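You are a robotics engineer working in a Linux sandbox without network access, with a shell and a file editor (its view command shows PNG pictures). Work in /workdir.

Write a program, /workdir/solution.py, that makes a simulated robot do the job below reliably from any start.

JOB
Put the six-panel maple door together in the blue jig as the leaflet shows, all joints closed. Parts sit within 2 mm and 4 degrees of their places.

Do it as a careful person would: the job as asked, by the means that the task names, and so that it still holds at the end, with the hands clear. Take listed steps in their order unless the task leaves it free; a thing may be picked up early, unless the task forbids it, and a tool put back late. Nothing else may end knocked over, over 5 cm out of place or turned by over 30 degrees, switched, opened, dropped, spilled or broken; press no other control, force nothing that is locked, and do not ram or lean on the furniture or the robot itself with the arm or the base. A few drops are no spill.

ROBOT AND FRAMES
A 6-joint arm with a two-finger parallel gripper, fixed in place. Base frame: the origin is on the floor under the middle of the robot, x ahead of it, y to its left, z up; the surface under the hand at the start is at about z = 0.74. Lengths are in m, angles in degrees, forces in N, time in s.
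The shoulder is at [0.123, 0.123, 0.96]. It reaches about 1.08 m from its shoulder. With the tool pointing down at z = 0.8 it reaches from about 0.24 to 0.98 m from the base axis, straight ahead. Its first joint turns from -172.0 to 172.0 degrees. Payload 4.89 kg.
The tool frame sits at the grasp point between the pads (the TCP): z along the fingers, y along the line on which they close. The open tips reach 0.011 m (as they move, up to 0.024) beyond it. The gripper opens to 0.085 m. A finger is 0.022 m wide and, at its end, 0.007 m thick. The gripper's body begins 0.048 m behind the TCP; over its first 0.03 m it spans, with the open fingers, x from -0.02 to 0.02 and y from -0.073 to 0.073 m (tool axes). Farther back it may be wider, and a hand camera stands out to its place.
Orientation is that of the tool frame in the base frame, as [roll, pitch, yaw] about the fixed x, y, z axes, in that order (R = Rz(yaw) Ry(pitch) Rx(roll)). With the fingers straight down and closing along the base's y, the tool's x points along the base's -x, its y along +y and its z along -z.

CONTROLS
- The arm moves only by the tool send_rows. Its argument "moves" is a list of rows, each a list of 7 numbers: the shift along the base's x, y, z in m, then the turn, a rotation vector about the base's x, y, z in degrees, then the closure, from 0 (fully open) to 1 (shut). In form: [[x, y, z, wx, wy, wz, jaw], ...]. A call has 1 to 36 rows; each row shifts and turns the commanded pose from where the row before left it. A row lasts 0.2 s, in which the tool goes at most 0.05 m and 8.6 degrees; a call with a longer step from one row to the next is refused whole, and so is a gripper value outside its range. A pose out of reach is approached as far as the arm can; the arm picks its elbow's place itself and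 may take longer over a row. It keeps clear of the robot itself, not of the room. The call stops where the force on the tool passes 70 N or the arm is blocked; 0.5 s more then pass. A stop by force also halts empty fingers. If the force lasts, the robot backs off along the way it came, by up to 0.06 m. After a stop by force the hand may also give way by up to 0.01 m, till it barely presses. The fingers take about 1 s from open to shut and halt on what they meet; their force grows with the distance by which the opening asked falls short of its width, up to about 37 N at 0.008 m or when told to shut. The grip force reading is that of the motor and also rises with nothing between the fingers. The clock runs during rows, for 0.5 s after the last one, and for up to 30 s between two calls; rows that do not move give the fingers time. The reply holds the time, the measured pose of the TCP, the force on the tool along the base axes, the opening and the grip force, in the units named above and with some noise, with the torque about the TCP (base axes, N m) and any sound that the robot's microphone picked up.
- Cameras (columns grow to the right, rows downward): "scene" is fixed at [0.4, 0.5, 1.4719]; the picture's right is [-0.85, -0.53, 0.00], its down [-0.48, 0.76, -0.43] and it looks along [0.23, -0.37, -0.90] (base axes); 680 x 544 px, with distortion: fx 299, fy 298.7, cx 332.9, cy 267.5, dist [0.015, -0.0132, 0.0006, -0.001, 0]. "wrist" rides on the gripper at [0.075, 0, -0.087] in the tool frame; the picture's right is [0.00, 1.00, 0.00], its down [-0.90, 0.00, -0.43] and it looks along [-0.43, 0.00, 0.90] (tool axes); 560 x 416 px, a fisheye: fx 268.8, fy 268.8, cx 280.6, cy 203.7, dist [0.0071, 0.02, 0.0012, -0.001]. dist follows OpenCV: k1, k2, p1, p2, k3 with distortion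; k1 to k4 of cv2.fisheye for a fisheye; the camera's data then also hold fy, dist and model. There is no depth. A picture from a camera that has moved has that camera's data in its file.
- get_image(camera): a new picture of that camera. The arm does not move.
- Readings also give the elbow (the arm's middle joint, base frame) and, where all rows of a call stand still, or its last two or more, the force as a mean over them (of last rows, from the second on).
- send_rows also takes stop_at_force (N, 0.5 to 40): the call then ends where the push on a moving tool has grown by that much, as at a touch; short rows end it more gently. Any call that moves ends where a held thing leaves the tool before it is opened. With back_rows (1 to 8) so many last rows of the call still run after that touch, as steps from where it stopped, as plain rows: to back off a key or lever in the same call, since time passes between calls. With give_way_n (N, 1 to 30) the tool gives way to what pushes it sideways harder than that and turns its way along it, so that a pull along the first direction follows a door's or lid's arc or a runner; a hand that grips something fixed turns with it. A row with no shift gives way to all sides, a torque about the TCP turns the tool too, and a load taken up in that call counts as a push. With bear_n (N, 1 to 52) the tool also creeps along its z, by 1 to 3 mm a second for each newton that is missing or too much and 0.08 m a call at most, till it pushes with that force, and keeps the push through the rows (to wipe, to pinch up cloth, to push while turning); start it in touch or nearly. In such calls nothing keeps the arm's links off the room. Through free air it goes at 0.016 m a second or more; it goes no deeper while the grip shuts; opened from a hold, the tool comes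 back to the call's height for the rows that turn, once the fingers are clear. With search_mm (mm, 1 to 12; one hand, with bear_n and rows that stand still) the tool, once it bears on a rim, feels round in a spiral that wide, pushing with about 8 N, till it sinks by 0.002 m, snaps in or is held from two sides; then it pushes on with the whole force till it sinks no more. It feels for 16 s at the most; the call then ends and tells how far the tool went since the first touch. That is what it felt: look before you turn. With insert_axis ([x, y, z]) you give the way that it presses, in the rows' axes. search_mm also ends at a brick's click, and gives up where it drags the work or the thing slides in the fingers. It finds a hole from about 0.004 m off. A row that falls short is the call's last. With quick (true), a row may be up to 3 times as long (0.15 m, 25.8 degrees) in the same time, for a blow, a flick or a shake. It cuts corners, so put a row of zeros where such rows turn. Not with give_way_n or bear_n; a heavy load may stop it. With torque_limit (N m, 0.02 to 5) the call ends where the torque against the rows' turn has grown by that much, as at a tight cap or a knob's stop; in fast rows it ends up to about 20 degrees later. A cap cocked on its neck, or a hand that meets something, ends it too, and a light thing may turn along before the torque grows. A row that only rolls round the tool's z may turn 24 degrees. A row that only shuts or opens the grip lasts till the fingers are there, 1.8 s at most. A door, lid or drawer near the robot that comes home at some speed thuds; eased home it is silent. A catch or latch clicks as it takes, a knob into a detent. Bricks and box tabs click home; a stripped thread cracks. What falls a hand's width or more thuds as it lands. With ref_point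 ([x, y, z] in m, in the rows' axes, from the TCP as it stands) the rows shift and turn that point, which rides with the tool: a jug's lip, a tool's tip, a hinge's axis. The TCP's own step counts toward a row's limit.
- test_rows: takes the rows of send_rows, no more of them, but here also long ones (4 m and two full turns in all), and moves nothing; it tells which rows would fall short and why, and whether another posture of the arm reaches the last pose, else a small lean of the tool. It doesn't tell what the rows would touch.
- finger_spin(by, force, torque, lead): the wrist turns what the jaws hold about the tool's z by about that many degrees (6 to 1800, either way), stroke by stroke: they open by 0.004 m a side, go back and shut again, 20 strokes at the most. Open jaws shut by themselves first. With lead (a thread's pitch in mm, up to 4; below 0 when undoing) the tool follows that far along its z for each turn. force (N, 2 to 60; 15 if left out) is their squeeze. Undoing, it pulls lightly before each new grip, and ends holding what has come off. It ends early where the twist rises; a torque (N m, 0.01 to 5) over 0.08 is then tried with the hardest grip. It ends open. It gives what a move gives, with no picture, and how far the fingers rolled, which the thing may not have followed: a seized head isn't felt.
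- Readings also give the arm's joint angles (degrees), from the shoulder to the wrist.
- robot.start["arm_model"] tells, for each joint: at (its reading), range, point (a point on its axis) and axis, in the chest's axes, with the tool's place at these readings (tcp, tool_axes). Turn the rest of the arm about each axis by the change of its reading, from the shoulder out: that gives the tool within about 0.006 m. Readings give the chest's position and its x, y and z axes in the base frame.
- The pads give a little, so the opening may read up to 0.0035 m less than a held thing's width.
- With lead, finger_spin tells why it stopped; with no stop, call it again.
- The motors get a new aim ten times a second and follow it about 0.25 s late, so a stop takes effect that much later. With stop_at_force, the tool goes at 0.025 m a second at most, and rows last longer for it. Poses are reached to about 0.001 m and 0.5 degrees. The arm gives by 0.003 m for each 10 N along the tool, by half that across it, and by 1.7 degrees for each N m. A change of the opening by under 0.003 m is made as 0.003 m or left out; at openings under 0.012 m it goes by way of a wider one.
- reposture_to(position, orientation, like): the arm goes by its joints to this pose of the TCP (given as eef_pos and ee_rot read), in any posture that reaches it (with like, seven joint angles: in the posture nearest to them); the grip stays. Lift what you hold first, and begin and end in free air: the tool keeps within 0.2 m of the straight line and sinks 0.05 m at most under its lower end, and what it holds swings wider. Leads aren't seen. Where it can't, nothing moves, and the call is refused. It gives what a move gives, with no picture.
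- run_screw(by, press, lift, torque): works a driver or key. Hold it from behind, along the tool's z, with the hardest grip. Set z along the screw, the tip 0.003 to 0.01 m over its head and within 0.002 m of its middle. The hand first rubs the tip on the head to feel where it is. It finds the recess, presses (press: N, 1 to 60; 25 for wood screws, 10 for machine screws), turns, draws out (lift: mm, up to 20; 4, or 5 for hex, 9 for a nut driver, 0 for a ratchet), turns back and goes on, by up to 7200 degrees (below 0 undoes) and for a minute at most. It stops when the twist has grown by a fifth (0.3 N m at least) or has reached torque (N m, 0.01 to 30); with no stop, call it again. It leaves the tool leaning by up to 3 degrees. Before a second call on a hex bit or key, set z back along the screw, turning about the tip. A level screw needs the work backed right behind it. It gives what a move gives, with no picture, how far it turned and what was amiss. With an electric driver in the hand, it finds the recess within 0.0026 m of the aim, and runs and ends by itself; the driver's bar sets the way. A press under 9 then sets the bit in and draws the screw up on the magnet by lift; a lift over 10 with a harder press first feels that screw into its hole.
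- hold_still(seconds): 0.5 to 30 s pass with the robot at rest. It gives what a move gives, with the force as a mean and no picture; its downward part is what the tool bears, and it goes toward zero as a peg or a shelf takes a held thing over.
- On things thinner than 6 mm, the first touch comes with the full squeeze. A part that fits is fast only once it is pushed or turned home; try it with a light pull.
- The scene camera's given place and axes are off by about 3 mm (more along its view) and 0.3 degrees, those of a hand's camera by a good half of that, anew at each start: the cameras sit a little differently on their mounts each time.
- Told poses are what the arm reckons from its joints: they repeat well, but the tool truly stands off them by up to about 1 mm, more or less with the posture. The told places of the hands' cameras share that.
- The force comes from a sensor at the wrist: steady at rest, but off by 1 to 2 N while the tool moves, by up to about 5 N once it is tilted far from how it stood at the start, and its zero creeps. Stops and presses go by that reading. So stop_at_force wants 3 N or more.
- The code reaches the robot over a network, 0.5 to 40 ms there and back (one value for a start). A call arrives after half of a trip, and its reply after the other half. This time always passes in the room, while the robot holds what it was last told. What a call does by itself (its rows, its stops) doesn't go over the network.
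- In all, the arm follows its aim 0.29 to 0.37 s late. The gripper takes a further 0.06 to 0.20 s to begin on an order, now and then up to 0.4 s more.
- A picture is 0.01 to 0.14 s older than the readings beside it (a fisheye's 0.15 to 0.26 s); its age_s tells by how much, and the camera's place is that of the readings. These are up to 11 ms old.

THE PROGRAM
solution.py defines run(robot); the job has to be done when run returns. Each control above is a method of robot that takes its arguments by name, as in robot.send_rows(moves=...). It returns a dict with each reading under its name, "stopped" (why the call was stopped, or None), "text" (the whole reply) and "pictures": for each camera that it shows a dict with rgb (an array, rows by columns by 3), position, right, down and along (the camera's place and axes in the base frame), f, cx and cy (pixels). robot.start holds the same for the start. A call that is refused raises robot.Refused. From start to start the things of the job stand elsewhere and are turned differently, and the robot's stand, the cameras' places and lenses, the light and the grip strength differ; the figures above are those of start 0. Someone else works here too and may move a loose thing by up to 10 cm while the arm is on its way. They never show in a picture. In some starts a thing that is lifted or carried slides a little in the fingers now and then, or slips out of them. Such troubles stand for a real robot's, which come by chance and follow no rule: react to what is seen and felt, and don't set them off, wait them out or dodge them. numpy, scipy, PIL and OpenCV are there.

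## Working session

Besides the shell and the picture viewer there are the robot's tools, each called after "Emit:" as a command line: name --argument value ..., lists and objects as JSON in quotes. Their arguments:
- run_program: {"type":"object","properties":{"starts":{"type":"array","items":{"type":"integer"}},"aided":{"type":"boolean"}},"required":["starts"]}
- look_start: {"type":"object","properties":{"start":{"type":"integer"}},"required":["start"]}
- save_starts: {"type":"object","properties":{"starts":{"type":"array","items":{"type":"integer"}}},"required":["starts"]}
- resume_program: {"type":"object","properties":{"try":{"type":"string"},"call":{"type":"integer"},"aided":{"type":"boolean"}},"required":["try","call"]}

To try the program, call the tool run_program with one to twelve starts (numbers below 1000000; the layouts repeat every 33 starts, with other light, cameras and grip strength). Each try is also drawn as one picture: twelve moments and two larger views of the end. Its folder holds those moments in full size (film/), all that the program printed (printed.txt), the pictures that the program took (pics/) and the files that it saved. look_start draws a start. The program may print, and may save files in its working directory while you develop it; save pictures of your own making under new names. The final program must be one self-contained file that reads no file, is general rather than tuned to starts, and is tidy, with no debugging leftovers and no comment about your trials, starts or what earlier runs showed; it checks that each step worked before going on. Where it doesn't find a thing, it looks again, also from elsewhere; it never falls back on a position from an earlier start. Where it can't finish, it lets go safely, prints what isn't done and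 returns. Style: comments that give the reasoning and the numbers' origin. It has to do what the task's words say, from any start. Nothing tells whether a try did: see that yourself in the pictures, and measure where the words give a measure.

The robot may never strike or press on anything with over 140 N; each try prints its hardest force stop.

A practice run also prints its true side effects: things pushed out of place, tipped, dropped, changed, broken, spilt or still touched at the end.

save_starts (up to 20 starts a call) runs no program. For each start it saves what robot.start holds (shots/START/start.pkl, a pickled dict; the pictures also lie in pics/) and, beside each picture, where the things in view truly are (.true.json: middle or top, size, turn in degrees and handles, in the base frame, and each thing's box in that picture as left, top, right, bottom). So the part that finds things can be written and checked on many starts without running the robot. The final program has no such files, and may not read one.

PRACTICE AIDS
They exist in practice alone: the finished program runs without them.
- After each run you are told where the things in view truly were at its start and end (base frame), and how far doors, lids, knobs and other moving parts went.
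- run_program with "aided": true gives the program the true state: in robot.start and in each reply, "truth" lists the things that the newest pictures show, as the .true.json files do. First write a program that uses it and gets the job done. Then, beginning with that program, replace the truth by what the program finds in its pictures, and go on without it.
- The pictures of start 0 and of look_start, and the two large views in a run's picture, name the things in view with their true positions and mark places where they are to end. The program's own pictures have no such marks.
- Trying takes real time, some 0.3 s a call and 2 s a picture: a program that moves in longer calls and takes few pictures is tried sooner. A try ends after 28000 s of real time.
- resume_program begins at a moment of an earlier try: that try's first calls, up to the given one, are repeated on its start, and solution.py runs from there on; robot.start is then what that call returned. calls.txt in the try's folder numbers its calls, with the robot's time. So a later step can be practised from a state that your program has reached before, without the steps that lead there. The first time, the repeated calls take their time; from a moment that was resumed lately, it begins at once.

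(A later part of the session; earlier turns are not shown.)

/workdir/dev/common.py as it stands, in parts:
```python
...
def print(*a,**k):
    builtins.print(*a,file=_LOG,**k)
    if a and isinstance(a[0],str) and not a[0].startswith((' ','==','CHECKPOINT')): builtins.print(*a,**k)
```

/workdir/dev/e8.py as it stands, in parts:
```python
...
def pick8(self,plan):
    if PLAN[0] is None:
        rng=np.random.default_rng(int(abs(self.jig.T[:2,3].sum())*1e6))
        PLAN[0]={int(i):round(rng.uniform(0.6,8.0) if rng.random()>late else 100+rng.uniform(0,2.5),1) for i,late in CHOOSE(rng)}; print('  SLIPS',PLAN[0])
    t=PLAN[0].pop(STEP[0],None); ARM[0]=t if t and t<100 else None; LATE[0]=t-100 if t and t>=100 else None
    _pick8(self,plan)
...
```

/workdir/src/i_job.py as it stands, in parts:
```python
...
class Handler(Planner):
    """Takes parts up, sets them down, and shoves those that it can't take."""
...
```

```bash
cd /workdir && cat > dev/e10.py <<'EOF'
# emulated slips while a panel or muntin hangs beside the door (after e8)
def pick10(self,plan):
    if PLAN[0] is None:
        rng=np.random.default_rng(int(abs(self.jig.T[:2,3].sum())*1e6))
        steps=[rng.choice([5,6,7]),rng.choice([8,9,10]),*rng.choice([11,12,13],2,replace=False)]
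        PLAN[0]={int(i):round(100+rng.uniform(0.01,0.5),2) for i in steps}; print('  SLIPS',PLAN[0])
    pick8(self,plan)
Handler.pick=pick10
EOF
python3 build.py e5 drop e8 e10 && cat ev.sh && cat src/f_cell.py src/e_arm.py
```

```text
2438 lines
#!/bin/bash
# usage: ev.sh RUN [FROM [TO]] : the main events of a run
sed -n "/${2:-SLIPS}/,/${3:-DONE}/p" runs/$1/trace.txt | grep -E "^==|^[a-zA-Z]|^  \[|DROP|^  [A-Z]|left the tool|^  File" | grep -vE "CHECKPOINT|>proud|>deepest|>plan_shove|TEXT" | sed -E 's/ +/ /g; s/\. / /g; s/\.\]/]/g; s/\[ /[/g; s/; trying again//' | cut -c1-200


# ---------------------------------------------------------------- the arm among the things on the bench

class Part:
    def __init__(self, shape, T, level=True, strayed=False):
        self.shape, self.T = shape, T
        self.level = level                          # it rests squarely on the bench or in the holder
        self.strayed = strayed                      # it has been moved or has fallen
        self.fitted = False                         # it is in its place in the door
        self.known = shape.kind in ("muntin", "panel")      # it is clear which faces are grooved
        self.grooved = [None, None]                 # what its two narrow faces have shown

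    def blocks(self, T=None):
        return blocks(self.shape.hull, self.T if T is None else T)


class Cell:
    """What is known of the bench, and the looks and free moves that rest on it."""

    def __init__(self, robot):
        self.arm = Arm(robot)
        self.bench = 0.74           # the task's figure, refined on the jig
        self.mount = np.eye(4)      # the wrist camera's true pose in its told one
        self.jig = None
        self.parts = []
        self.white, self.holder = [], []        # blocks round the leaflet and the can, and round the panel holder
        self.unsure = []                        # blocks round where a missing part may stand out
        self.ground = None                      # the bench's corners, counter-clockwise
        self.lost = None                        # the part that last went missing, as it then was
        self.held, self.hold = None, None       # the part in the fingers, and its pose in the tool frame
        self.rng = np.random.default_rng(0)

    def look(self):
        """A wrist picture with the gripper masked out. The arm must have come to rest."""
        view = View(self.arm.robot.get_image(camera="wrist")["pictures"]["wrist"])
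        view.T, view.tool = view.told @ self.mount, view.told @ inv(CAMERA)
        hand = np.zeros(view.valid.shape, np.uint8)
        for points in hand_outline(self.arm.width):
            cv2.fillConvexPoly(hand, cv2.convexHull(view.project(apply(view.tool, points)).astype(np.int32)), 1)
        view.valid[cv2.dilate(hand, np.ones((9, 9))) > 0] = 0
        if self.held:
            self.held.T = view.tool @ self.hold
        return view

    def others(self, part):
        """Shapes and poses of what may hide a part."""
        return [(p.shape, p.T) for p in [*self.parts, self.jig] if p and p is not part]

    def slab(self):
        """A block for the bench, larger than the arm's reach."""
        return blocks([(0.3, 1.5), (-1.0, 1.2), (0, self.bench)], np.eye(4))

    def obstacles(self, *without):
        """Blocks round everything but the load: first the bench, then what stands on it."""
        parts = [p.blocks() for p in [*self.parts, self.jig] if p and p is not self.held and p not in without]
        return np.vstack([self.slab(), *self.white, *self.holder, *self.unsure, *parts])

    def outside(self, points):
        """How far points lie past the bench's edges; below zero over the bench."""
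        outward = unit((np.roll(self.ground, -1, 0) - self.ground)[:, ::-1] * [1, -1])
        return (points[..., :2] @ outward.T - (self.ground * outward).sum(1)).max(-1)

    def body(self, q, T=None, width=None, load=True):
        """Blocks of the arm and the hand, and of what it holds."""
        T = self.arm.chain(q)[0] if T is None else T
        rows = [self.arm.links(q), blocks(hand_boxes(self.arm.width if width is None else width), T)]
        return np.vstack(rows + [self.held.blocks(T @ self.hold)] if load and self.held else rows)

    def room(self, T, things=None):
        """The gap that arm, hand and load would have at a tool pose; far below zero if out of reach."""
        q = self.arm.solve(T)
        return -1.0 if q is None else clearance(self.body(q, T), self.obstacles() if things is None else things)

    def raised(self, T, q, up, back):
        """Joint angles near q for their pose T moved up and toward the arm's foot, farther back if out of reach."""
        inward = unit((self.arm.points[0] - T[:3, 3]) * [1, 1, 0])
        for more in np.arange(0, 0.2, 0.02):
            moved = self.arm.solve(shift(*(up * Z + (back + more) * inward)) @ T, q)
            if moved is not None:
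                return moved
        return q

    def route(self, goal):
        """Rows of joint angles to a pose that keep clear of everything, or None."""
        arm, things = self.arm, self.obstacles()
        first, last = self.raised(arm.T, arm.q, 0, 0), arm.solve(goal)
        if last is None:
            return None
        ends = [(T, clearance(self.body(q), things) - 2 * MM) for T, q in ((arm.T, first), (goal, last))]

        # A load goes the straight way; an even turn of the joints would swing it over the door or off the bench.
        point = self.hold[:3, 3] if self.held else None

        def free(a, b):
            for q in arm.swing(a, b, point):
                T = arm.chain(q)[0]
                # 25 mm on the way covers the arm's lag; near the ends, what the ends themselves have.
                need = min(0.025, *(gap + 0.15 * apart(T, end)[0] for end, gap in ends))
                if clearance(self.body(q, T), things, 0.03) < need:
                    return False
            return True
        if free(first, last):
            return list(arm.swing(first, last, point))
        detours = [(0, 0), (0.05, 0), (0.1, 0), (0.05, 0.1), (0.17, 0),
                   (0.12, 0.12), (0, 0.1), (0.25, 0.05), (0.2, 0.22)]       # up, and toward the arm's foot
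        vias = [[q for q in (self.raised(T, end, *d) for d in detours) if free(end, q)]
                for T, end in ((arm.T, first), (goal, last))]
        for i, j in sorted(itertools.product(*(range(len(v)) for v in vias)), key=sum):
            if free(vias[0][i], vias[1][j]):
                stations = first, vias[0][i], vias[1][j], last
                return [q for a, b in zip(stations, stations[1:]) for q in arm.swing(a, b, point)]
        return None

    def withdraw(self, *ways):
        """Backs the hand straight out of a tight spot, by the roomiest of some ways."""
        arm, things, options = self.arm, self.obstacles(), []
        for back in ways or (Z, -arm.T[:3, 2], unit(Z - arm.T[:3, 2])):
            poses, gaps = [], []
            for way in np.r_[0.005, 0.012, np.arange(0.022, 0.2, 0.014)]:
                T = shift(*back * way) @ arm.aim
                gap = self.room(T, things)
                if gap == -1 or (way > 0.05 and gaps[-1] > 0.022):
                    break
                poses.append(T)
                gaps.append(gap)
            if poses:
                options.append((min(*gaps, 3 * MM) + min(gaps[-1], 0.022) / 10, poses))
        if options:
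            arm.send(max(options, key=lambda option: option[0])[1], still=1)

    def travel(self, goal):
        """Takes the tool through free air to a pose and lets it come to rest."""
        rows = self.route(goal)
        if rows is None:
            self.withdraw()
            rows = self.route(goal)
        if rows is None:
            raise Trouble("no free way for the arm")
        if not self.arm.follow(rows):
            raise Trouble(f"the arm was stopped: {self.arm.stopped}")
        self.arm.settle()

    def calibrate(self, views):
        """Fits the jig's pose and the camera's mount together: only the true mount suits all the views."""
        v, start = np.zeros(12), self.jig.T
        # The task gives the mount to about 2 mm and 0.2 degrees; the jig is flat on the bench.
        prior = np.r_[spread(2, 2, 2, 0.25, 0.25, 0.25), spread(5, 5, 1, 0.05, 0.05, 1)]

        def set_up(v):
            self.mount, self.jig.T = motion(v[:6]), start @ motion(v[6:])
            for view in views:
                view.T = view.told @ self.mount
        for reach in (6, 4, 2.5, 1.5, 1.25):
            lines = [Outline(view, JIG, self.jig.T, self.others(self.jig), within=0.33) for view in views]
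            for line in lines:
                line.measure(reach)

            def misfit(v):
                set_up(v)
                return np.concatenate([line.misfit(self.jig.T) for line in lines])
            v = least_squares(misfit, np.concatenate([line.weight for line in lines]), v, prior, reach)
            set_up(v)
        self.bench = self.jig.T[2, 3]


# ---------------------------------------------------------------- the arm

OPEN = 0.0853
# The wrist camera in the tool frame, as the robot's description gives it.
CAMERA = pose(np.array([[0, 1, 0], [-0.9028, 0, -0.43], [-0.43, 0, 0.9028]]).T, (0.075, 0, -0.087))


class Trouble(Exception):
    """A step did not work; the text says why."""


class Arm:
    """The robot's moves and readings, with a model of its joints to plan them."""

    def __init__(self, robot):
        self.robot = robot
        start, model = robot.start, robot.start["arm_model"]
        chest = shift(*start["chest position"])
        self.joints = [i for i, axis in enumerate(model["axis"]) if any(axis)]
        self.axes = unit(np.array(model["axis"])[self.joints])
        self.points = apply(chest, np.array(model["point"])[self.joints])
        self.home = np.array(model["at"])[self.joints] * DEG
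        self.limits = np.array(model["range"])[self.joints] * DEG
        self.home_tool = chest @ pose(Rotation.from_matrix(np.array(model["tool_axes"]).T).as_matrix(), model["tcp"])
        self.cross = np.cross(np.eye(3), self.axes[:, None])
        self.jaw = 0.0
        self.least_width = 0.0      # an opening under this means that the load is gone
        self.read(start)
        self.aim = self.T           # the pose that the rows so far add up to

    def read(self, reply):
        self.T = pose(Rotation.from_euler("xyz", reply["ee_rot"], degrees=True).as_matrix(), reply["eef_pos"])
        self.q = np.array(reply["joint angles"])[self.joints] * DEG
        self.force = np.array(reply.get("mean force") or reply["ft_force"])
        self.torque = np.array(reply["torque"])
        self.width, self.stopped = reply["gripper_width"], reply["stopped"]

    def chain(self, q):
        """The tool's pose, and each joint's point and axis, at the joint angles q."""
        angle = (q - self.home)[:, None, None]
        turns = np.eye(3) + np.sin(angle) * self.cross + (1 - np.cos(angle)) * self.cross @ self.cross
        R, t, points, axes = np.eye(3), np.zeros(3), [], []
        for step, point, axis in zip(turns, self.points, self.axes):
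            points.append(R @ point + t)
            axes.append(R @ axis)
            R = R @ step
            t = points[-1] - R @ point
        return pose(R, t) @ self.home_tool, np.array(points), np.array(axes)

    def solve(self, T, q=None):
        """Joint angles for a tool pose, in the kind of posture that the guess `q` has; or None.

        With one pad above the other, the usual posture would hang the wrist down to the bench, so
        the wrist is then turned over.
        """
        if q is None:
            q = self.home.copy()
            q[0] += (heading(T[:3, 3] - self.points[0]) - heading(self.home_tool[:3, 3] - self.points[0])) * DEG
            if abs(T[2, 1]) > 0.8:
                q[3:5] -= np.pi / 2, np.pi
            x = self.chain(q)[0][:3, :3].T @ T[:3, :3]
            q[5] += np.arctan2(x[1, 0] - x[0, 1], x[0, 0] + x[1, 1])
        side = np.sign(q[4])
        for _ in range(25):
            tool, points, axes = self.chain(q)
            error = np.r_[T[:3, 3] - tool[:3, 3], Rotation.from_matrix(T[:3, :3] @ tool[:3, :3].T).as_rotvec()]
            if np.abs(error).max() < 2e-5:
                q = np.r_[q[:5], (q[5] + np.pi) % (2 * np.pi) - np.pi]
                # Stay off the stops, off the straight elbow and off the wrist's dead point.
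                return q if self.leeway(q) > 2 * DEG and q[2] > 14 * DEG and side * np.sin(q[4]) > 0.25 else None
            J = np.c_[np.cross(axes, tool[:3, 3] - points), axes].T
            step = np.linalg.solve(J.T @ J + 1e-5 * np.eye(6), J.T @ error)
            q = q + step * min(1, 0.4 / np.abs(step).max())
            q[2] = max(q[2], 5 * DEG)
        return None

    def leeway(self, q):
        """The least angle between a joint and its stops."""
        return min((q - self.limits[:, 0]).min(), (self.limits[:, 1] - q).min())

    def links(self, q):
        """Blocks round the forearm and its round end, 120 mm thick, and the wrist's three housings."""
        tool, points, axes = self.chain(q)
        end = points[3] + 0.009 * unit(points[3] - points[2])
        wrist = tool[:3, 3] - 0.242 * tool[:3, 2]       # where the last two axes meet
        rows = []
        for a, b, across, past, half in ((points[2], end, axes[3], 0, 0.06),
                                         (end, end + MM * axes[3], Z, 0.06, 0.06),
                                         (points[3], points[4], axes[4], 0.05, 0.046),
                                         (points[4], wrist, axes[3], 0.057, 0.046),
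                                         (wrist, wrist + 0.03 * tool[:3, 2], axes[4], 0.05, 0.046)):
            along, length = unit(b - a), np.linalg.norm(b - a)
            across = unit(np.cross(along, across))
            rows.append(np.r_[(a + b) / 2, length / 2 + past, half, half, along, across, np.cross(along, across)])
        return np.array(rows)

    def call(self, rows, **options):
        """Sends up to 36 rows. False if the robot stopped the move."""
        try:
            self.read(self.robot.send_rows(moves=rows, **options))
        except self.robot.Refused as refusal:
            self.aim = self.T
            raise Trouble(f"a move was refused: {refusal}") from refusal
        slipped = self.least_width and (self.width < self.least_width or "left the tool" in (self.stopped or ""))
        if slipped or self.stopped:
            self.aim = self.T
        if slipped:
            raise Trouble("the part has slipped out of the fingers")
        return not self.stopped

    def send(self, poses, still=0, **options):
        """One row to each pose, then rows at rest. False if the robot stopped the move."""
        rows = []
        for T in [*poses, *[poses[-1] if poses else self.aim] * still]:
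            twist = Rotation.from_matrix(T[:3, :3] @ self.aim[:3, :3].T).as_rotvec(degrees=True)
            rows.append([float(v) for v in (*(T[:3, 3] - self.aim[:3, 3]), *twist, self.jaw)])
            self.aim = T
        return all(self.call(rows[first:first + 36], **options) for first in range(0, len(rows), 36))

    def follow(self, postures):
        """Goes through some joint angles and comes to rest. False if the robot stopped the move.

        The robot picks the joint angles itself, so they are checked just past the wrist's dead point.
        """
        poses = [self.chain(q)[0] for q in postures]
        past = next((i for i, q in enumerate(postures) if np.sin(q[4]) * np.sign(self.q[4]) < -0.24), 0)
        if past:
            if not self.send(poses[:past + 1], still=2):
                return False
            if np.abs(self.q - postures[past]).max() > 20 * DEG:
                raise Trouble("the wrist has not turned over")
        return self.send(poses[past:], still=2)

    def steps(self, start, goal, step):
        """Poses along the straight way, at most `step` apart (turns: as if on a lever of 0.15 m)."""
        way, angle = apart(start, goal)
        count = int(max(way / step, angle / min(6.0, step * 400)) + 0.999) or 1
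        return [between(start, goal, (i + 1) / count) for i in range(count)]

    def line(self, goal, step=0.03, **options):
        return self.send(self.steps(self.aim, goal, step), **options)

    def settle(self):
        """In free air, takes out what the robot's running sum of the rows has drifted from ours."""
        way, angle = apart(self.T, self.aim)
        # Poses are reached on a grid of about 1 mm and half a degree; less than that is no drift.
        if way > 0.95 * MM or angle > 0.5:
            goal, self.aim = self.aim, self.T
            self.line(goal, still=2)

    def swing(self, a, b, point=None):
        """Joint angles row by row from one posture to another, easing in and out.

        The first three joints keep a `point` of the tool frame as near to the straight way as they can.
        """
        def posture(share):
            q = a + (b - a) * share
            for _ in range(0 if point is None else 4):
                tool, points, axes = self.chain(q)
                at, moves = apply(tool, point), np.eye(6, 3)
                moves[3] = -axes[:3] @ axes[3]      # the fourth joint undoes their tilt of the hand
                J = np.cross(axes, at - points).T @ moves
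                error = apply(start + share * way, point) - at
                q = q + moves @ np.linalg.solve(J.T @ J + 1e-3 * np.eye(3), J.T @ error)
                q -= moves[:, 2] * min(q[2] - 14 * DEG, 0)
            return q
        start, way = self.chain(a)[0], self.chain(b)[0] - self.chain(a)[0]
        rough = [self.chain(posture(share))[0] for share in np.linspace(0, 1, 7)]
        length, angle = np.max([apart(A, B) for A, B in zip(rough, rough[1:])], 0) * 6
        # The easing's peak speed is 1.5 times the mean; a row may go 50 mm and 8.6 degrees.
        count = int(1.5 * max(length / 0.044, angle / 7.6)) + 1
        return (posture(s * s * (3 - 2 * s)) for s in np.arange(1, count + 1) / count)

    def grip(self, opening):
        self.jaw, self.least_width = float(np.clip(1 - opening / OPEN, 0, 1)), 0.0
        self.send([], still=1)
```

Emit:
run_program --starts '[198,199,200,201,202,203,204,205,208,209,210,212]' --aided true

```text
start 198: the program ran to its end; ended at 2798 s after 1135 calls; force stops 0; side effects: none; picture: runs/035_start198/film.png
truly, at the start (base frame, m): maple stile middle [0.65, 0.19, 0.762], turned -87.0 degrees; maple stile middle [0.52, 0.194, 0.762], turned -92.0 degrees; end rail middle [0.508, 0.56, 0.749], turned 3.0 degrees; middle rail middle [0.626, 0.596, 0.749], turned 2.0 degrees; middle rail middle [0.702, 0.578, 0.749], turned 0.0 degrees; end rail middle [0.774, 0.563, 0.749], turned -2.0 degrees; door panel middle [0.533, -0.215, 0.79], turned -90.0 degrees; door panel middle [0.573, -0.215, 0.79], turned -90.0 degrees; door panel middle [0.613, -0.216, 0.79], turned -90.0 degrees; door panel middle [0.653, -0.216, 0.79], turned -90.0 degrees; door panel middle [0.693, -0.216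, 0.79], turned -90.0 degrees; door panel middle [0.733, -0.216, 0.79], turned -90.0 degrees; maple muntin middle [0.937, -0.147, 0.755], turned -32.0 degrees; maple muntin middle [0.588, -0.344, 0.755], turned 2.0 degrees; maple muntin middle [0.761, -0.356, 0.755], turned 37.0 degrees; panel holder middle [0.633, -0.216, 0.752], turned -90.0 degrees
truly, at the end (base frame, m): maple stile middle [0.74, 0.15, 0.774], turned -90.0 degrees; maple stile middle [0.52, 0.194, 0.762], turned -92.0 degrees; end rail middle [0.74, 0.367, 0.877], turned -90.0 degrees; middle rail middle [0.74, 0.222, 0.877], turned 90.0 degrees; middle rail middle [0.74, 0.077, 0.877], turned 90.0 degrees; end rail middle [0.74, -0.068, 0.877], turned 90.0 degrees; door panel middle [0.74, 0.149, 0.924], turned 90.0 degrees; door panel middle [0.725, 0.186, 0.794], turned -91.0 degrees; door panel middle [0.739, 0.005, 0.924], turned -90.0 degrees; door panel middle [0.74, 0.295, 0.829], turned -90.0 degrees; door panel middle [0.74, 0.15, 0.829], turned -90.0 degrees; door panel middle [0.74, 0.005, 0.829], turned -90.0 degrees; maple muntin middle [0.74, 0.005, 0.876], turned -90.0 degrees; maple muntin middle [0.739, 0.295, 0.876], turned 90.0 degrees; maple muntin middle [0.74, 0.149, 0.876], turned 90.0 degrees; frame leaflet middle [0.957, 0.56, 0.873], turned -84.0 degrees
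a rail is not where it was; trying again
the part has slipped out of the fingers; trying again
the part has slipped out of the fingers; trying again
the part has slipped out of the fingers; trying again
the part has slipped out of the fingers; trying again
the part has slipped out of the fingers; trying again
the part has slipped out of the fingers; trying again
the part has slipped out of the fingers; trying again
the part has slipped out of the fingers; trying again
no panel is to be seen; trying again
no panel is to be seen; trying again
a panel is not where it was; trying again
no panel is to be seen; trying again
no panel is to be seen; trying again
no panel is to be seen; trying again
FAILED Trouble('no panel is to be seen') at call 1134

start 199: the program ran to its end; ended at 2717 s after 1040 calls; force stops 0; side effects: none; picture: runs/035_start199/film.png
truly, at the start (base frame, m): maple stile middle [0.656, 0.145, 0.762], turned 95.0 degrees; maple stile middle [0.556, 0.14, 0.762], turned -88.0 degrees; end rail middle [0.585, 0.594, 0.749], turned -8.0 degrees; middle rail middle [0.676, 0.593, 0.749], turned -2.0 degrees; middle rail middle [0.745, 0.565, 0.749], turned 0.0 degrees; end rail middle [0.826, 0.596, 0.749], turned -12.0 degrees; door panel middle [0.575, -0.2, 0.79], turned -101.0 degrees; door panel middle [0.615, -0.208, 0.79], turned -101.0 degrees; door panel middle [0.654, -0.215, 0.79], turned -101.0 degrees; door panel middle [0.693, -0.223, 0.79], turned -101.0 degrees; door panel middle [0.733, -0.23, 0.79], turned -101.0 degrees; door panel middle [0.772, -0.238, 0.79], turned -101.0 degrees; maple muntin middle [0.976, 0.016, 0.755], turned 66.0 degrees; maple muntin middle [0.65, -0.379, 0.755], turned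 -124.0 degrees; maple muntin middle [0.939, -0.284, 0.755], turned 130.0 degrees
truly, at the end (base frame, m): maple stile middle [0.79, 0.15, 0.774], turned 90.0 degrees; maple stile middle [0.541, 0.14, 0.762], turned -91.0 degrees; end rail middle [0.79, 0.367, 0.877], turned -90.0 degrees; middle rail middle [0.79, 0.222, 0.877], turned 90.0 degrees; middle rail middle [0.79, 0.077, 0.877], turned 90.0 degrees; end rail middle [0.791, -0.068, 0.877], turned 90.0 degrees; door panel middle [0.791, 0.149, 0.924], turned -90.0 degrees; door panel middle [0.776, 0.117, 0.794], turned -90.0 degrees; door panel middle [0.79, 0.005, 0.924], turned -90.0 degrees; door panel middle [0.79, 0.294, 0.829], turned -90.0 degrees; door panel middle [0.79, 0.149, 0.829], turned -90.0 degrees; door panel middle [0.79, 0.005, 0.829], turned -90.0 degrees; maple muntin middle [0.79, 0.004, 0.876], turned 90.0 degrees; maple muntin middle [0.79, 0.295, 0.876], turned -90.0 degrees; maple muntin middle [0.79, 0.149, 0.876], turned -90.0 degrees
the part has slipped out of the fingers; trying again
the part has slipped out of the fingers; trying again
the part has slipped out of the fingers; trying again
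no panel is to be seen; trying again
no panel is to be seen; trying again
no panel is to be seen; trying again
no panel is to be seen; trying again
no panel is to be seen; trying again
FAILED Trouble('no panel is to be seen') at call 1039

start 200: the program ran to its end; ended at 2384 s after 1004 calls; force stops 0; side effects: none; picture: runs/035_start200/film.png
truly, at the start (base frame, m): maple stile middle [0.653, 0.191, 0.762], turned -91.0 degrees; maple stile middle [0.559, 0.229, 0.762], turned -86.0 degrees; end rail middle [0.556, 0.701, 0.749], turned 4.0 degrees; middle rail middle [0.646, 0.65, 0.749], turned 10.0 degrees; middle rail middle [0.75, 0.648, 0.749], turned 5.0 degrees; end rail middle [0.847, 0.685, 0.749], turned -9.0 degrees; door panel middle [0.565, -0.12, 0.79], turned -98.0 degrees; door panel middle [0.605, -0.125, 0.79], turned -98.0 degrees; door panel middle [0.645, -0.13, 0.79], turned -98.0 degrees; door panel middle [0.684, -0.135, 0.79], turned -98.0 degrees; door panel middle [0.724, -0.141, 0.79], turned -98.0 degrees; door panel middle [0.763, -0.146, 0.79], turned -98.0 degrees; maple muntin middle [0.625, -0.294, 0.755], turned 59.0 degrees; maple muntin middle [0.846, -0.251, 0.755], turned 171.0 degrees; maple muntin middle [1.074, 0.141, 0.755], turned 150.0 degrees
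truly, at the end (base frame, m): maple stile middle [0.79, 0.25, 0.774], turned -90.0 degrees; maple stile middle [0.522, 0.228, 0.749], turned -87.0 degrees; end rail middle [0.791, 0.467, 0.877], turned -90.0 degrees; middle rail middle [0.791, 0.322, 0.877], turned 90.0 degrees; middle rail middle [0.791, 0.177, 0.877], turned 90.0 degrees; end rail middle [0.791, 0.032, 0.877], turned 90.0 degrees; door panel middle [0.777, 0.324, 0.811], turned 179.0 degrees; door panel middle [0.79, 0.25, 0.924], turned -90.0 degrees; door panel middle [0.791, 0.105, 0.924], turned -90.0 degrees; door panel middle [0.791, 0.394, 0.829], turned -90.0 degrees; door panel middle [0.79, 0.249, 0.829], turned -90.0 degrees; door panel middle [0.79, 0.105, 0.829], turned 90.0 degrees; maple muntin middle [0.791, 0.395, 0.876], turned 90.0 degrees; maple muntin middle [0.791, 0.249, 0.876], turned 90.0 degrees; maple muntin middle [0.79, 0.104, 0.876], turned 90.0 degrees
the part has slipped out of the fingers; trying again
the part has slipped out of the fingers; trying again
the part has slipped out of the fingers; trying again
the part has slipped out of the fingers; trying again
no panel is to be seen; trying again
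no panel is to be seen; trying again
no panel is to be seen; trying again
no panel is to be seen; trying again
no panel is to be seen; trying again
FAILED Trouble('no panel is to be seen') at call 1003

start 201: the program ran to its end; ended at 2191 s after 905 calls; force stops 0; side effects: none; picture: runs/035_start201/film.png
truly, at the start (base frame, m): maple stile middle [0.671, 0.239, 0.762], turned -90.0 degrees; maple stile middle [0.605, 0.302, 0.762], turned -83.0 degrees; end rail middle [0.585, 0.704, 0.749], turned -11.0 degrees; middle rail middle [0.672, 0.665, 0.749], turned 2.0 degrees; middle rail middle [0.742, 0.687, 0.749], turned -4.0 degrees; end rail middle [0.838, 0.656, 0.749], turned 14.0 degrees; door panel middle [0.607, -0.078, 0.79], turned -103.0 degrees; door panel middle [0.646, -0.087, 0.79], turned -103.0 degrees; door panel middle [0.685, -0.096, 0.79], turned -103.0 degrees; door panel middle [0.724, -0.105, 0.79], turned -103.0 degrees; door panel middle [0.763, -0.114, 0.79], turned -103.0 degrees; door panel middle [0.802, -0.123, 0.79], turned -103.0 degrees; maple muntin middle [0.997, 0.129, 0.755], turned -14.0 degrees; maple muntin middle [0.583, -0.286, 0.755], turned 136.0 degrees; maple muntin middle [0.819, -0.298, 0.755], turned 49.0 degrees; panel holder middle [0.704, -0.1, 0.752], turned -103.0 degrees
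truly, at the end (base frame, m): maple stile middle [0.79, 0.25, 0.774], turned -90.0 degrees; maple stile middle [0.545, 0.304, 0.762], turned -96.0 degrees; end rail middle [0.789, 0.032, 0.877], turned 90.0 degrees; middle rail middle [0.79, 0.323, 0.877], turned 91.0 degrees; middle rail middle [0.79, 0.178, 0.877], turned 90.0 degrees; end rail middle [0.789, 0.468, 0.877], turned -90.0 degrees; door panel middle [0.79, 0.251, 0.924], turned -90.0 degrees; door panel middle [0.86, 0.389, 0.751], turned -94.0 degrees; door panel middle [0.789, 0.105, 0.924], turned -90.0 degrees; door panel middle [0.79, 0.395, 0.829], turned -90.0 degrees; door panel middle [0.79, 0.25, 0.829], turned -90.0 degrees; door panel middle [0.79, 0.105, 0.829], turned 90.0 degrees; maple muntin middle [0.789, 0.105, 0.876], turned -90.0 degrees; maple muntin middle [0.789, 0.396, 0.876], turned 90.0 degrees; maple muntin middle [0.789, 0.25, 0.876], turned 90.0 degrees; frame leaflet middle [1.007, 0.631, 0.873], turned -91.0 degrees
the part has slipped out of the fingers; trying again
the part has slipped out of the fingers; trying again
the part has slipped out of the fingers; trying again
the part has slipped out of the fingers; trying again
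no panel is to be seen; trying again
no panel is to be seen; trying again
the hand can't get at a panel; trying again
the hand can't get at a panel; trying again
the hand can't get at a panel; trying again
the hand can't get at a panel; trying again
the hand can't get at a panel; trying again
FAILED Trouble("the hand can't get at a panel") at call 904

start 202: the program ran to its end; ended at 2081 s after 853 calls; force stops 0; side effects: none; picture: runs/035_start202/film.png
truly, at the start (base frame, m): maple stile middle [0.539, 0.159, 0.762], turned -93.0 degrees; maple stile middle [0.474, 0.153, 0.762], turned -87.0 degrees; end rail middle [0.475, 0.552, 0.749], turned 7.0 degrees; middle rail middle [0.563, 0.54, 0.749], turned -8.0 degrees; middle rail middle [0.641, 0.567, 0.749], turned 1.0 degrees; end rail middle [0.721, 0.555, 0.749], turned 8.0 degrees; door panel middle [0.49, -0.202, 0.79], turned -105.0 degrees; door panel middle [0.529, -0.212, 0.79], turned -105.0 degrees; door panel middle [0.568, -0.222, 0.79], turned -105.0 degrees; door panel middle [0.606, -0.232, 0.79], turned -105.0 degrees; door panel middle [0.645, -0.242, 0.79], turned -105.0 degrees; door panel middle [0.684, -0.252, 0.79], turned -105.0 degrees; maple muntin middle [0.872, -0.153, 0.755], turned -121.0 degrees; maple muntin middle [0.61, -0.398, 0.755], turned -165.0 degrees; maple muntin middle [0.72, -0.436, 0.755], turned -72.0 degrees
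truly, at the end (base frame, m): 
the part has slipped out of the fingers; trying again
the part has slipped out of the fingers; trying again
the part has slipped out of the fingers; trying again
the hand can't get at a panel; trying again
the hand can't get at a panel; trying again
the hand can't get at a panel; trying again
the hand can't get at a panel; trying again
the hand can't get at a panel; trying again
FAILED Trouble("the hand can't get at a panel") at call 852

start 203: the program ran to its end; ended at 5123 s after 1597 calls; force stops 0; side effects: none; picture: runs/035_start203/film.png
truly, at the start (base frame, m): maple stile middle [0.655, 0.277, 0.762], turned 90.0 degrees; maple stile middle [0.587, 0.24, 0.762], turned -82.0 degrees; end rail middle [0.584, 0.685, 0.749], turned 5.0 degrees; middle rail middle [0.672, 0.647, 0.749], turned -7.0 degrees; middle rail middle [0.762, 0.669, 0.749], turned -5.0 degrees; end rail middle [0.85, 0.69, 0.749], turned -5.0 degrees; door panel middle [0.565, -0.113, 0.79], turned -87.0 degrees; door panel middle [0.605, -0.11, 0.79], turned -87.0 degrees; door panel middle [0.645, -0.108, 0.79], turned -87.0 degrees; door panel middle [0.685, -0.106, 0.79], turned -87.0 degrees; door panel middle [0.725, -0.103, 0.79], turned -87.0 degrees; door panel middle [0.765, -0.101, 0.79], turned -87.0 degrees; maple muntin middle [0.94, 0.063, 0.755], turned 155.0 degrees; maple muntin middle [0.615, -0.245, 0.755], turned -103.0 degrees; maple muntin middle [0.829, -0.29, 0.755], turned 134.0 degrees
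truly, at the end (base frame, m): maple stile middle [0.79, 0.25, 0.774], turned 90.0 degrees; maple stile middle [0.587, 0.24, 0.762], turned -82.0 degrees; end rail middle [0.79, 0.467, 0.877], turned -90.0 degrees; middle rail middle [0.79, 0.322, 0.877], turned 90.0 degrees; middle rail middle [0.79, 0.177, 0.877], turned 90.0 degrees; end rail middle [0.79, 0.032, 0.877], turned 90.0 degrees; door panel middle [0.79, 0.104, 0.924], turned -90.0 degrees; door panel middle [0.778, 0.179, 0.811], turned 0.0 degrees; door panel middle [0.79, 0.394, 0.829], turned -90.0 degrees; door panel middle [0.79, 0.25, 0.829], turned -90.0 degrees; door panel middle [0.79, 0.104, 0.829], turned -90.0 degrees; door panel middle [0.79, 0.249, 0.924], turned 90.0 degrees; maple muntin middle [0.79, 0.104, 0.876], turned -90.0 degrees; maple muntin middle [0.79, 0.395, 0.876], turned -90.0 degrees; maple muntin middle [0.79, 0.25, 0.876], turned -90.0 degrees
the part has slipped out of the fingers; trying again
the part has slipped out of the fingers; trying again
the part has slipped out of the fingers; trying again
no panel can be taken; trying again
no panel can be taken; trying again
no panel can be taken; trying again
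no panel is to be seen; trying again
no panel is to be seen; trying again
no panel is to be seen; trying again
no panel is to be seen; trying again
no panel is to be seen; trying again
FAILED Trouble('no panel is to be seen') at call 1596

start 204: the program ran to its end; ended at 1952 s after 851 calls; force stops 0; side effects: none; picture: runs/035_start204/film.png
truly, at the start (base frame, m): maple stile middle [0.576, 0.148, 0.762], turned 79.0 degrees; maple stile middle [0.445, 0.119, 0.762], turned -88.0 degrees; end rail middle [0.474, 0.512, 0.749], turned 2.0 degrees; middle rail middle [0.568, 0.53, 0.749], turned 2.0 degrees; middle rail middle [0.641, 0.507, 0.749], turned 2.0 degrees; end rail middle [0.723, 0.546, 0.749], turned -10.0 degrees; door panel middle [0.516, -0.21, 0.79], turned -118.0 degrees; door panel middle [0.551, -0.229, 0.79], turned -118.0 degrees; door panel middle [0.586, -0.248, 0.79], turned -118.0 degrees; door panel middle [0.622, -0.267, 0.79], turned -118.0 degrees; door panel middle [0.657, -0.285, 0.79], turned -118.0 degrees; door panel middle [0.692, -0.304, 0.79], turned -118.0 degrees; maple muntin middle [0.889, -0.095, 0.755], turned 75.0 degrees; maple muntin middle [0.923, -0.227, 0.755], turned -179.0 degrees; maple muntin middle [0.794, -0.432, 0.755], turned 164.0 degrees; panel holder middle [0.604, -0.257, 0.752], turned -118.0 degrees
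truly, at the end (base frame, m): maple stile middle [0.69, 0.1, 0.774], turned 90.0 degrees; maple stile middle [0.689, 0.1, 0.979], turned -90.0 degrees; end rail middle [0.689, 0.318, 0.877], turned -90.0 degrees; middle rail middle [0.689, 0.173, 0.877], turned -90.0 degrees; middle rail middle [0.689, 0.028, 0.877], turned 90.0 degrees; end rail middle [0.689, -0.117, 0.877], turned 90.0 degrees; door panel middle [0.689, 0.245, 0.924], turned 90.0 degrees; door panel middle [0.689, 0.1, 0.924], turned -90.0 degrees; door panel middle [0.689, -0.045, 0.924], turned -90.0 degrees; door panel middle [0.69, 0.245, 0.829], turned -90.0 degrees; door panel middle [0.689, 0.1, 0.829], turned -90.0 degrees; door panel middle [0.689, -0.044, 0.829], turned -90.0 degrees; maple muntin middle [0.69, 0.246, 0.876], turned 90.0 degrees; maple muntin middle [0.689, -0.045, 0.876], turned -90.0 degrees; maple muntin middle [0.689, 0.1, 0.876], turned 90.0 degrees
the part has slipped out of the fingers; trying again
no free way for the arm; trying again
no free way for the arm; trying again
no free way for the arm; trying again
a muntin is not where it was; trying again
the part has slipped out of the fingers; trying again
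the part has slipped out of the fingers; trying again
DONE

start 205: the program ran to its end; ended at 2463 s after 1036 calls; force stops 0; side effects: none; picture: runs/035_start205/film.png
truly, at the start (base frame, m): maple stile middle [0.598, 0.185, 0.762], turned -86.0 degrees; maple stile middle [0.523, 0.199, 0.762], turned -96.0 degrees; end rail middle [0.517, 0.641, 0.749], turned -6.0 degrees; middle rail middle [0.616, 0.603, 0.749], turned -10.0 degrees; middle rail middle [0.709, 0.602, 0.749], turned -4.0 degrees; end rail middle [0.79, 0.654, 0.749], turned 3.0 degrees; door panel middle [0.589, -0.217, 0.79], turned -89.0 degrees; door panel middle [0.629, -0.216, 0.79], turned -89.0 degrees; door panel middle [0.669, -0.215, 0.79], turned -89.0 degrees; door panel middle [0.709, -0.214, 0.79], turned -89.0 degrees; door panel middle [0.749, -0.213, 0.79], turned -89.0 degrees; door panel middle [0.789, -0.212, 0.79], turned -89.0 degrees; maple muntin middle [0.959, 0.058, 0.755], turned -23.0 degrees; maple muntin middle [0.836, -0.364, 0.755], turned -47.0 degrees; maple muntin middle [0.938, -0.099, 0.755], turned -151.0 degrees
truly, at the end (base frame, m): maple stile middle [0.74, 0.2, 0.774], turned -90.0 degrees; maple stile middle [0.74, 0.2, 0.979], turned -90.0 degrees; end rail middle [0.741, 0.418, 0.877], turned -90.0 degrees; middle rail middle [0.74, 0.272, 0.877], turned 90.0 degrees; middle rail middle [0.741, 0.128, 0.877], turned 90.0 degrees; end rail middle [0.74, -0.017, 0.877], turned 90.0 degrees; door panel middle [0.74, 0.345, 0.924], turned 90.0 degrees; door panel middle [0.74, 0.2, 0.924], turned -90.0 degrees; door panel middle [0.741, 0.055, 0.924], turned -90.0 degrees; door panel middle [0.74,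 0.345, 0.829], turned -90.0 degrees; door panel middle [0.74, 0.2, 0.829], turned -90.0 degrees; door panel middle [0.74, 0.055, 0.829], turned -90.0 degrees; maple muntin middle [0.741, 0.055, 0.876], turned -90.0 degrees; maple muntin middle [0.74, 0.345, 0.876], turned -90.0 degrees; maple muntin middle [0.74, 0.2, 0.876], turned -90.0 degrees
the part has slipped out of the fingers; trying again
the part has slipped out of the fingers; trying again
the part has slipped out of the fingers; trying again
the part has slipped out of the fingers; trying again
DONE

start 208: the program ran to its end; ended at 3114 s after 1188 calls; force stops 0; side effects: none; picture: runs/035_start208/film.png
truly, at the start (base frame, m): maple stile middle [0.646, 0.227, 0.762], turned 84.0 degrees; maple stile middle [0.554, 0.212, 0.762], turned -96.0 degrees; end rail middle [0.525, 0.628, 0.749], turned -7.0 degrees; middle rail middle [0.61, 0.679, 0.749], turned -6.0 degrees; middle rail middle [0.685, 0.692, 0.749], turned -3.0 degrees; end rail middle [0.766, 0.707, 0.749], turned 1.0 degrees; door panel middle [0.544, -0.15, 0.79], turned -93.0 degrees; door panel middle [0.584, -0.152, 0.79], turned -93.0 degrees; door panel middle [0.624, -0.154, 0.79], turned -93.0 degrees; door panel middle [0.664, -0.156, 0.79], turned -93.0 degrees; door panel middle [0.704, -0.157, 0.79], turned -93.0 degrees; door panel middle [0.744, -0.159, 0.79], turned -93.0 degrees; maple muntin middle [0.968, -0.037, 0.755], turned -168.0 degrees; maple muntin middle [0.581, -0.311, 0.755], turned 136.0 degrees; maple muntin middle [0.811, -0.286, 0.755], turned 31.0 degrees
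truly, at the end (base frame, m): maple stile middle [0.74, 0.25, 0.774], turned 90.0 degrees; maple stile middle [0.74, 0.25, 0.979], turned -90.0 degrees; end rail middle [0.74, 0.467, 0.877], turned -90.0 degrees; middle rail middle [0.74, 0.322, 0.877], turned 90.0 degrees; middle rail middle [0.74, 0.177, 0.877], turned 90.0 degrees; end rail middle [0.741, 0.032, 0.877], turned 90.0 degrees; door panel middle [0.74, 0.249, 0.924], turned -90.0 degrees; door panel middle [0.74, 0.104, 0.924], turned -90.0 degrees; door panel middle [0.74, 0.395, 0.829], turned -90.0 degrees; door panel middle [0.74, 0.249, 0.829], turned -90.0 degrees; door panel middle [0.74, 0.394, 0.924], turned -90.0 degrees; door panel middle [0.74, 0.105, 0.829], turned -90.0 degrees; maple muntin middle [0.74, 0.104, 0.876], turned 90.0 degrees; maple muntin middle [0.74, 0.394, 0.876], turned 90.0 degrees; maple muntin middle [0.74, 0.25, 0.876], turned 90.0 degrees
the part has slipped out of the fingers; trying again
the part has slipped out of the fingers; trying again
the part has slipped out of the fingers; trying again
the part has slipped out of the fingers; trying again
no panel can be taken; trying again
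DONE

start 209: the program ran to its end; ended at 2252 s after 958 calls; force stops 0; side effects: none; picture: runs/035_start209/film.png
truly, at the start (base frame, m): maple stile middle [0.682, 0.187, 0.762], turned -85.0 degrees; maple stile middle [0.584, 0.184, 0.762], turned -97.0 degrees; end rail middle [0.565, 0.62, 0.749], turned 2.0 degrees; middle rail middle [0.675, 0.612, 0.749], turned -3.0 degrees; middle rail middle [0.745, 0.6, 0.749], turned 1.0 degrees; end rail middle [0.823, 0.601, 0.749], turned -2.0 degrees; door panel middle [0.572, -0.224, 0.79], turned -79.0 degrees; door panel middle [0.611, -0.217, 0.79], turned -79.0 degrees; door panel middle [0.65, -0.209, 0.79], turned -79.0 degrees; door panel middle [0.69, -0.201, 0.79], turned -79.0 degrees; door panel middle [0.729, -0.193, 0.79], turned -79.0 degrees; door panel middle [0.768, -0.186, 0.79], turned -79.0 degrees; maple muntin middle [0.937, -0.152, 0.755], turned 87.0 degrees; maple muntin middle [0.71, -0.405, 0.755], turned 171.0 degrees; maple muntin middle [0.958, 0.122, 0.755], turned -83.0 degrees; panel holder middle [0.67, -0.205, 0.752], turned -79.0 degrees
truly, at the end (base frame, m): maple stile middle [0.79, 0.199, 0.774], turned -90.0 degrees; maple stile middle [0.55, 0.18, 0.762], turned -104.0 degrees; end rail middle [0.79, 0.417, 0.877], turned -90.0 degrees; middle rail middle [0.79, 0.272, 0.877], turned 90.0 degrees; middle rail middle [0.791, 0.127, 0.877], turned 90.0 degrees; end rail middle [0.791, -0.018, 0.877], turned 90.0 degrees; door panel middle [0.79, 0.2, 0.924], turned -90.0 degrees; door panel middle [0.791, 0.056, 0.924], turned -90.0 degrees; door panel middle [0.858, 0.382, 0.762], turned 93.0 degrees; door panel middle [0.791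, 0.344, 0.829], turned -90.0 degrees; door panel middle [0.791, 0.199, 0.829], turned -90.0 degrees; door panel middle [0.791, 0.054, 0.829], turned 90.0 degrees; maple muntin middle [0.79, 0.2, 0.876], turned 90.0 degrees; maple muntin middle [0.79, 0.344, 0.876], turned 90.0 degrees; maple muntin middle [0.791, 0.055, 0.876], turned -90.0 degrees; frame leaflet middle [0.987, 0.465, 0.873], turned -86.0 degrees
the part has slipped out of the fingers; trying again
the part has slipped out of the fingers; trying again
the part has slipped out of the fingers; trying again
the part has slipped out of the fingers; trying again
no panel is to be seen; trying again
no panel is to be seen; trying again
the hand can't get at a panel; trying again
FAILED IndexError('list index out of range') at call 958

start 210: the program ran to its end; ended at 1980 s after 866 calls; force stops 0; side effects: none; picture: runs/035_start210/film.png
truly, at the start (base frame, m): maple stile middle [0.62, 0.199, 0.762], turned -86.0 degrees; maple stile middle [0.536, 0.197, 0.762], turned -86.0 degrees; end rail middle [0.536, 0.602, 0.749], turned 3.0 degrees; middle rail middle [0.614, 0.614, 0.749], turned -6.0 degrees; middle rail middle [0.709, 0.601, 0.749], turned -12.0 degrees; end rail middle [0.815, 0.638, 0.749], turned -12.0 degrees; door panel middle [0.511, -0.123, 0.79], turned -105.0 degrees; door panel middle [0.549, -0.133, 0.79], turned -105.0 degrees; door panel middle [0.588, -0.143, 0.79], turned -105.0 degrees; door panel middle [0.627, -0.153, 0.79], turned -105.0 degrees; door panel middle [0.665, -0.163, 0.79], turned -105.0 degrees; door panel middle [0.704, -0.173, 0.79], turned -105.0 degrees; maple muntin middle [0.917, -0.01, 0.755], turned 164.0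 degrees; maple muntin middle [0.789, -0.304, 0.755], turned 55.0 degrees; maple muntin middle [0.656, -0.267, 0.755], turned 4.0 degrees; panel holder middle [0.607, -0.148, 0.752], turned -105.0 degrees
truly, at the end (base frame, m): maple stile middle [0.74, 0.201, 0.774], turned -90.0 degrees; maple stile middle [0.74, 0.201, 0.979], turned -90.0 degrees; end rail middle [0.74, 0.418, 0.877], turned -89.0 degrees; middle rail middle [0.74, 0.273, 0.877], turned 90.0 degrees; middle rail middle [0.74, 0.128, 0.877], turned 90.0 degrees; end rail middle [0.74, -0.017, 0.877], turned 90.0 degrees; door panel middle [0.74, 0.201, 0.924], turned -90.0 degrees; door panel middle [0.741, 0.056, 0.924], turned -90.0 degrees; door panel middle [0.74, 0.346, 0.829], turned -90.0 degrees; door panel middle [0.74, 0.346, 0.924], turned -90.0 degrees; door panel middle [0.74, 0.201, 0.829], turned -90.0 degrees; door panel middle [0.74, 0.056, 0.829], turned -90.0 degrees; maple muntin middle [0.74, 0.2, 0.876], turned 90.0 degrees; maple muntin middle [0.74, 0.346, 0.876], turned -90.0 degrees; maple muntin middle [0.74, 0.056, 0.876], turned 90.0 degrees
the part has slipped out of the fingers; trying again
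the part has slipped out of the fingers; trying again
the part has slipped out of the fingers; trying again
the part has slipped out of the fingers; trying again
the part has slipped out of the fingers; trying again
a panel is not where it was; trying again
a panel is not where it was; trying again
the part has slipped out of the fingers; trying again
DONE

start 212: the program ran to its end; ended at 2055 s after 898 calls; force stops 0; side effects: none; picture: runs/035_start212/film.png
truly, at the start (base frame, m): maple stile middle [0.68, 0.139, 0.762], turned 90.0 degrees; maple stile middle [0.585, 0.173, 0.762], turned -99.0 degrees; end rail middle [0.592, 0.58, 0.749], turned -3.0 degrees; middle rail middle [0.672, 0.501, 0.749], turned 1.0 degrees; middle rail middle [0.76, 0.582, 0.749], turned -1.0 degrees; end rail middle [0.858, 0.609, 0.749], turned -19.0 degrees; door panel middle [0.581, -0.222, 0.79], turned -107.0 degrees; door panel middle [0.619, -0.233, 0.79], turned -107.0 degrees; door panel middle [0.657, -0.245, 0.79], turned -107.0 degrees; door panel middle [0.696, -0.257, 0.79], turned -107.0 degrees; door panel middle [0.734, -0.269, 0.79], turned -107.0 degrees; door panel middle [0.772, -0.28, 0.79], turned -107.0 degrees; maple muntin middle [0.901, 0.102, 0.755], turned 30.0 degrees; maple muntin middle [0.726, -0.437, 0.755], turned -42.0 degrees; maple muntin middle [0.969, -0.197, 0.755], turned -104.0 degrees
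truly, at the end (base frame, m): maple stile middle [0.79, 0.15, 0.774], turned 90.0 degrees; maple stile middle [0.585, 0.173, 0.762], turned -99.0 degrees; end rail middle [0.791, 0.367, 0.877], turned -90.0 degrees; middle rail middle [0.791, 0.223, 0.877], turned 90.0 degrees; middle rail middle [0.791, 0.078, 0.877], turned 90.0 degrees; end rail middle [0.79, -0.067, 0.877], turned 90.0 degrees; door panel middle [0.791, 0.15, 0.924], turned -90.0 degrees; door panel middle [0.79, 0.006, 0.924], turned -90.0 degrees; door panel middle [0.959, -0.114, 0.743], turned -105.0 degrees; door panel middle [0.79, 0.15, 0.829], turned -90.0 degrees; door panel middle [0.79, 0.005, 0.829], turned -90.0 degrees; maple muntin middle [0.79, 0.295, 0.876], turned -90.0 degrees; maple muntin middle [0.79, 0.006, 0.876], turned -90.0 degrees; panel holder middle [0.677, -0.251, 0.752], turned -107.0 degrees; quart of sanding sealer middle [1.11, -0.41, 0.801], turned -90.0 degrees
the part has slipped out of the fingers; trying again
the part has slipped out of the fingers; trying again
the part has slipped out of the fingers; trying again
the part has slipped out of the fingers; trying again
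no free way for the arm; trying again
no free way for the arm; trying again
a panel could not be gripped; trying again
a panel could not be gripped; trying again
a panel could not be gripped; trying again
a panel could not be gripped; trying again
a panel could not be gripped; trying again
FAILED Trouble('a panel could not be gripped') at call 897
```

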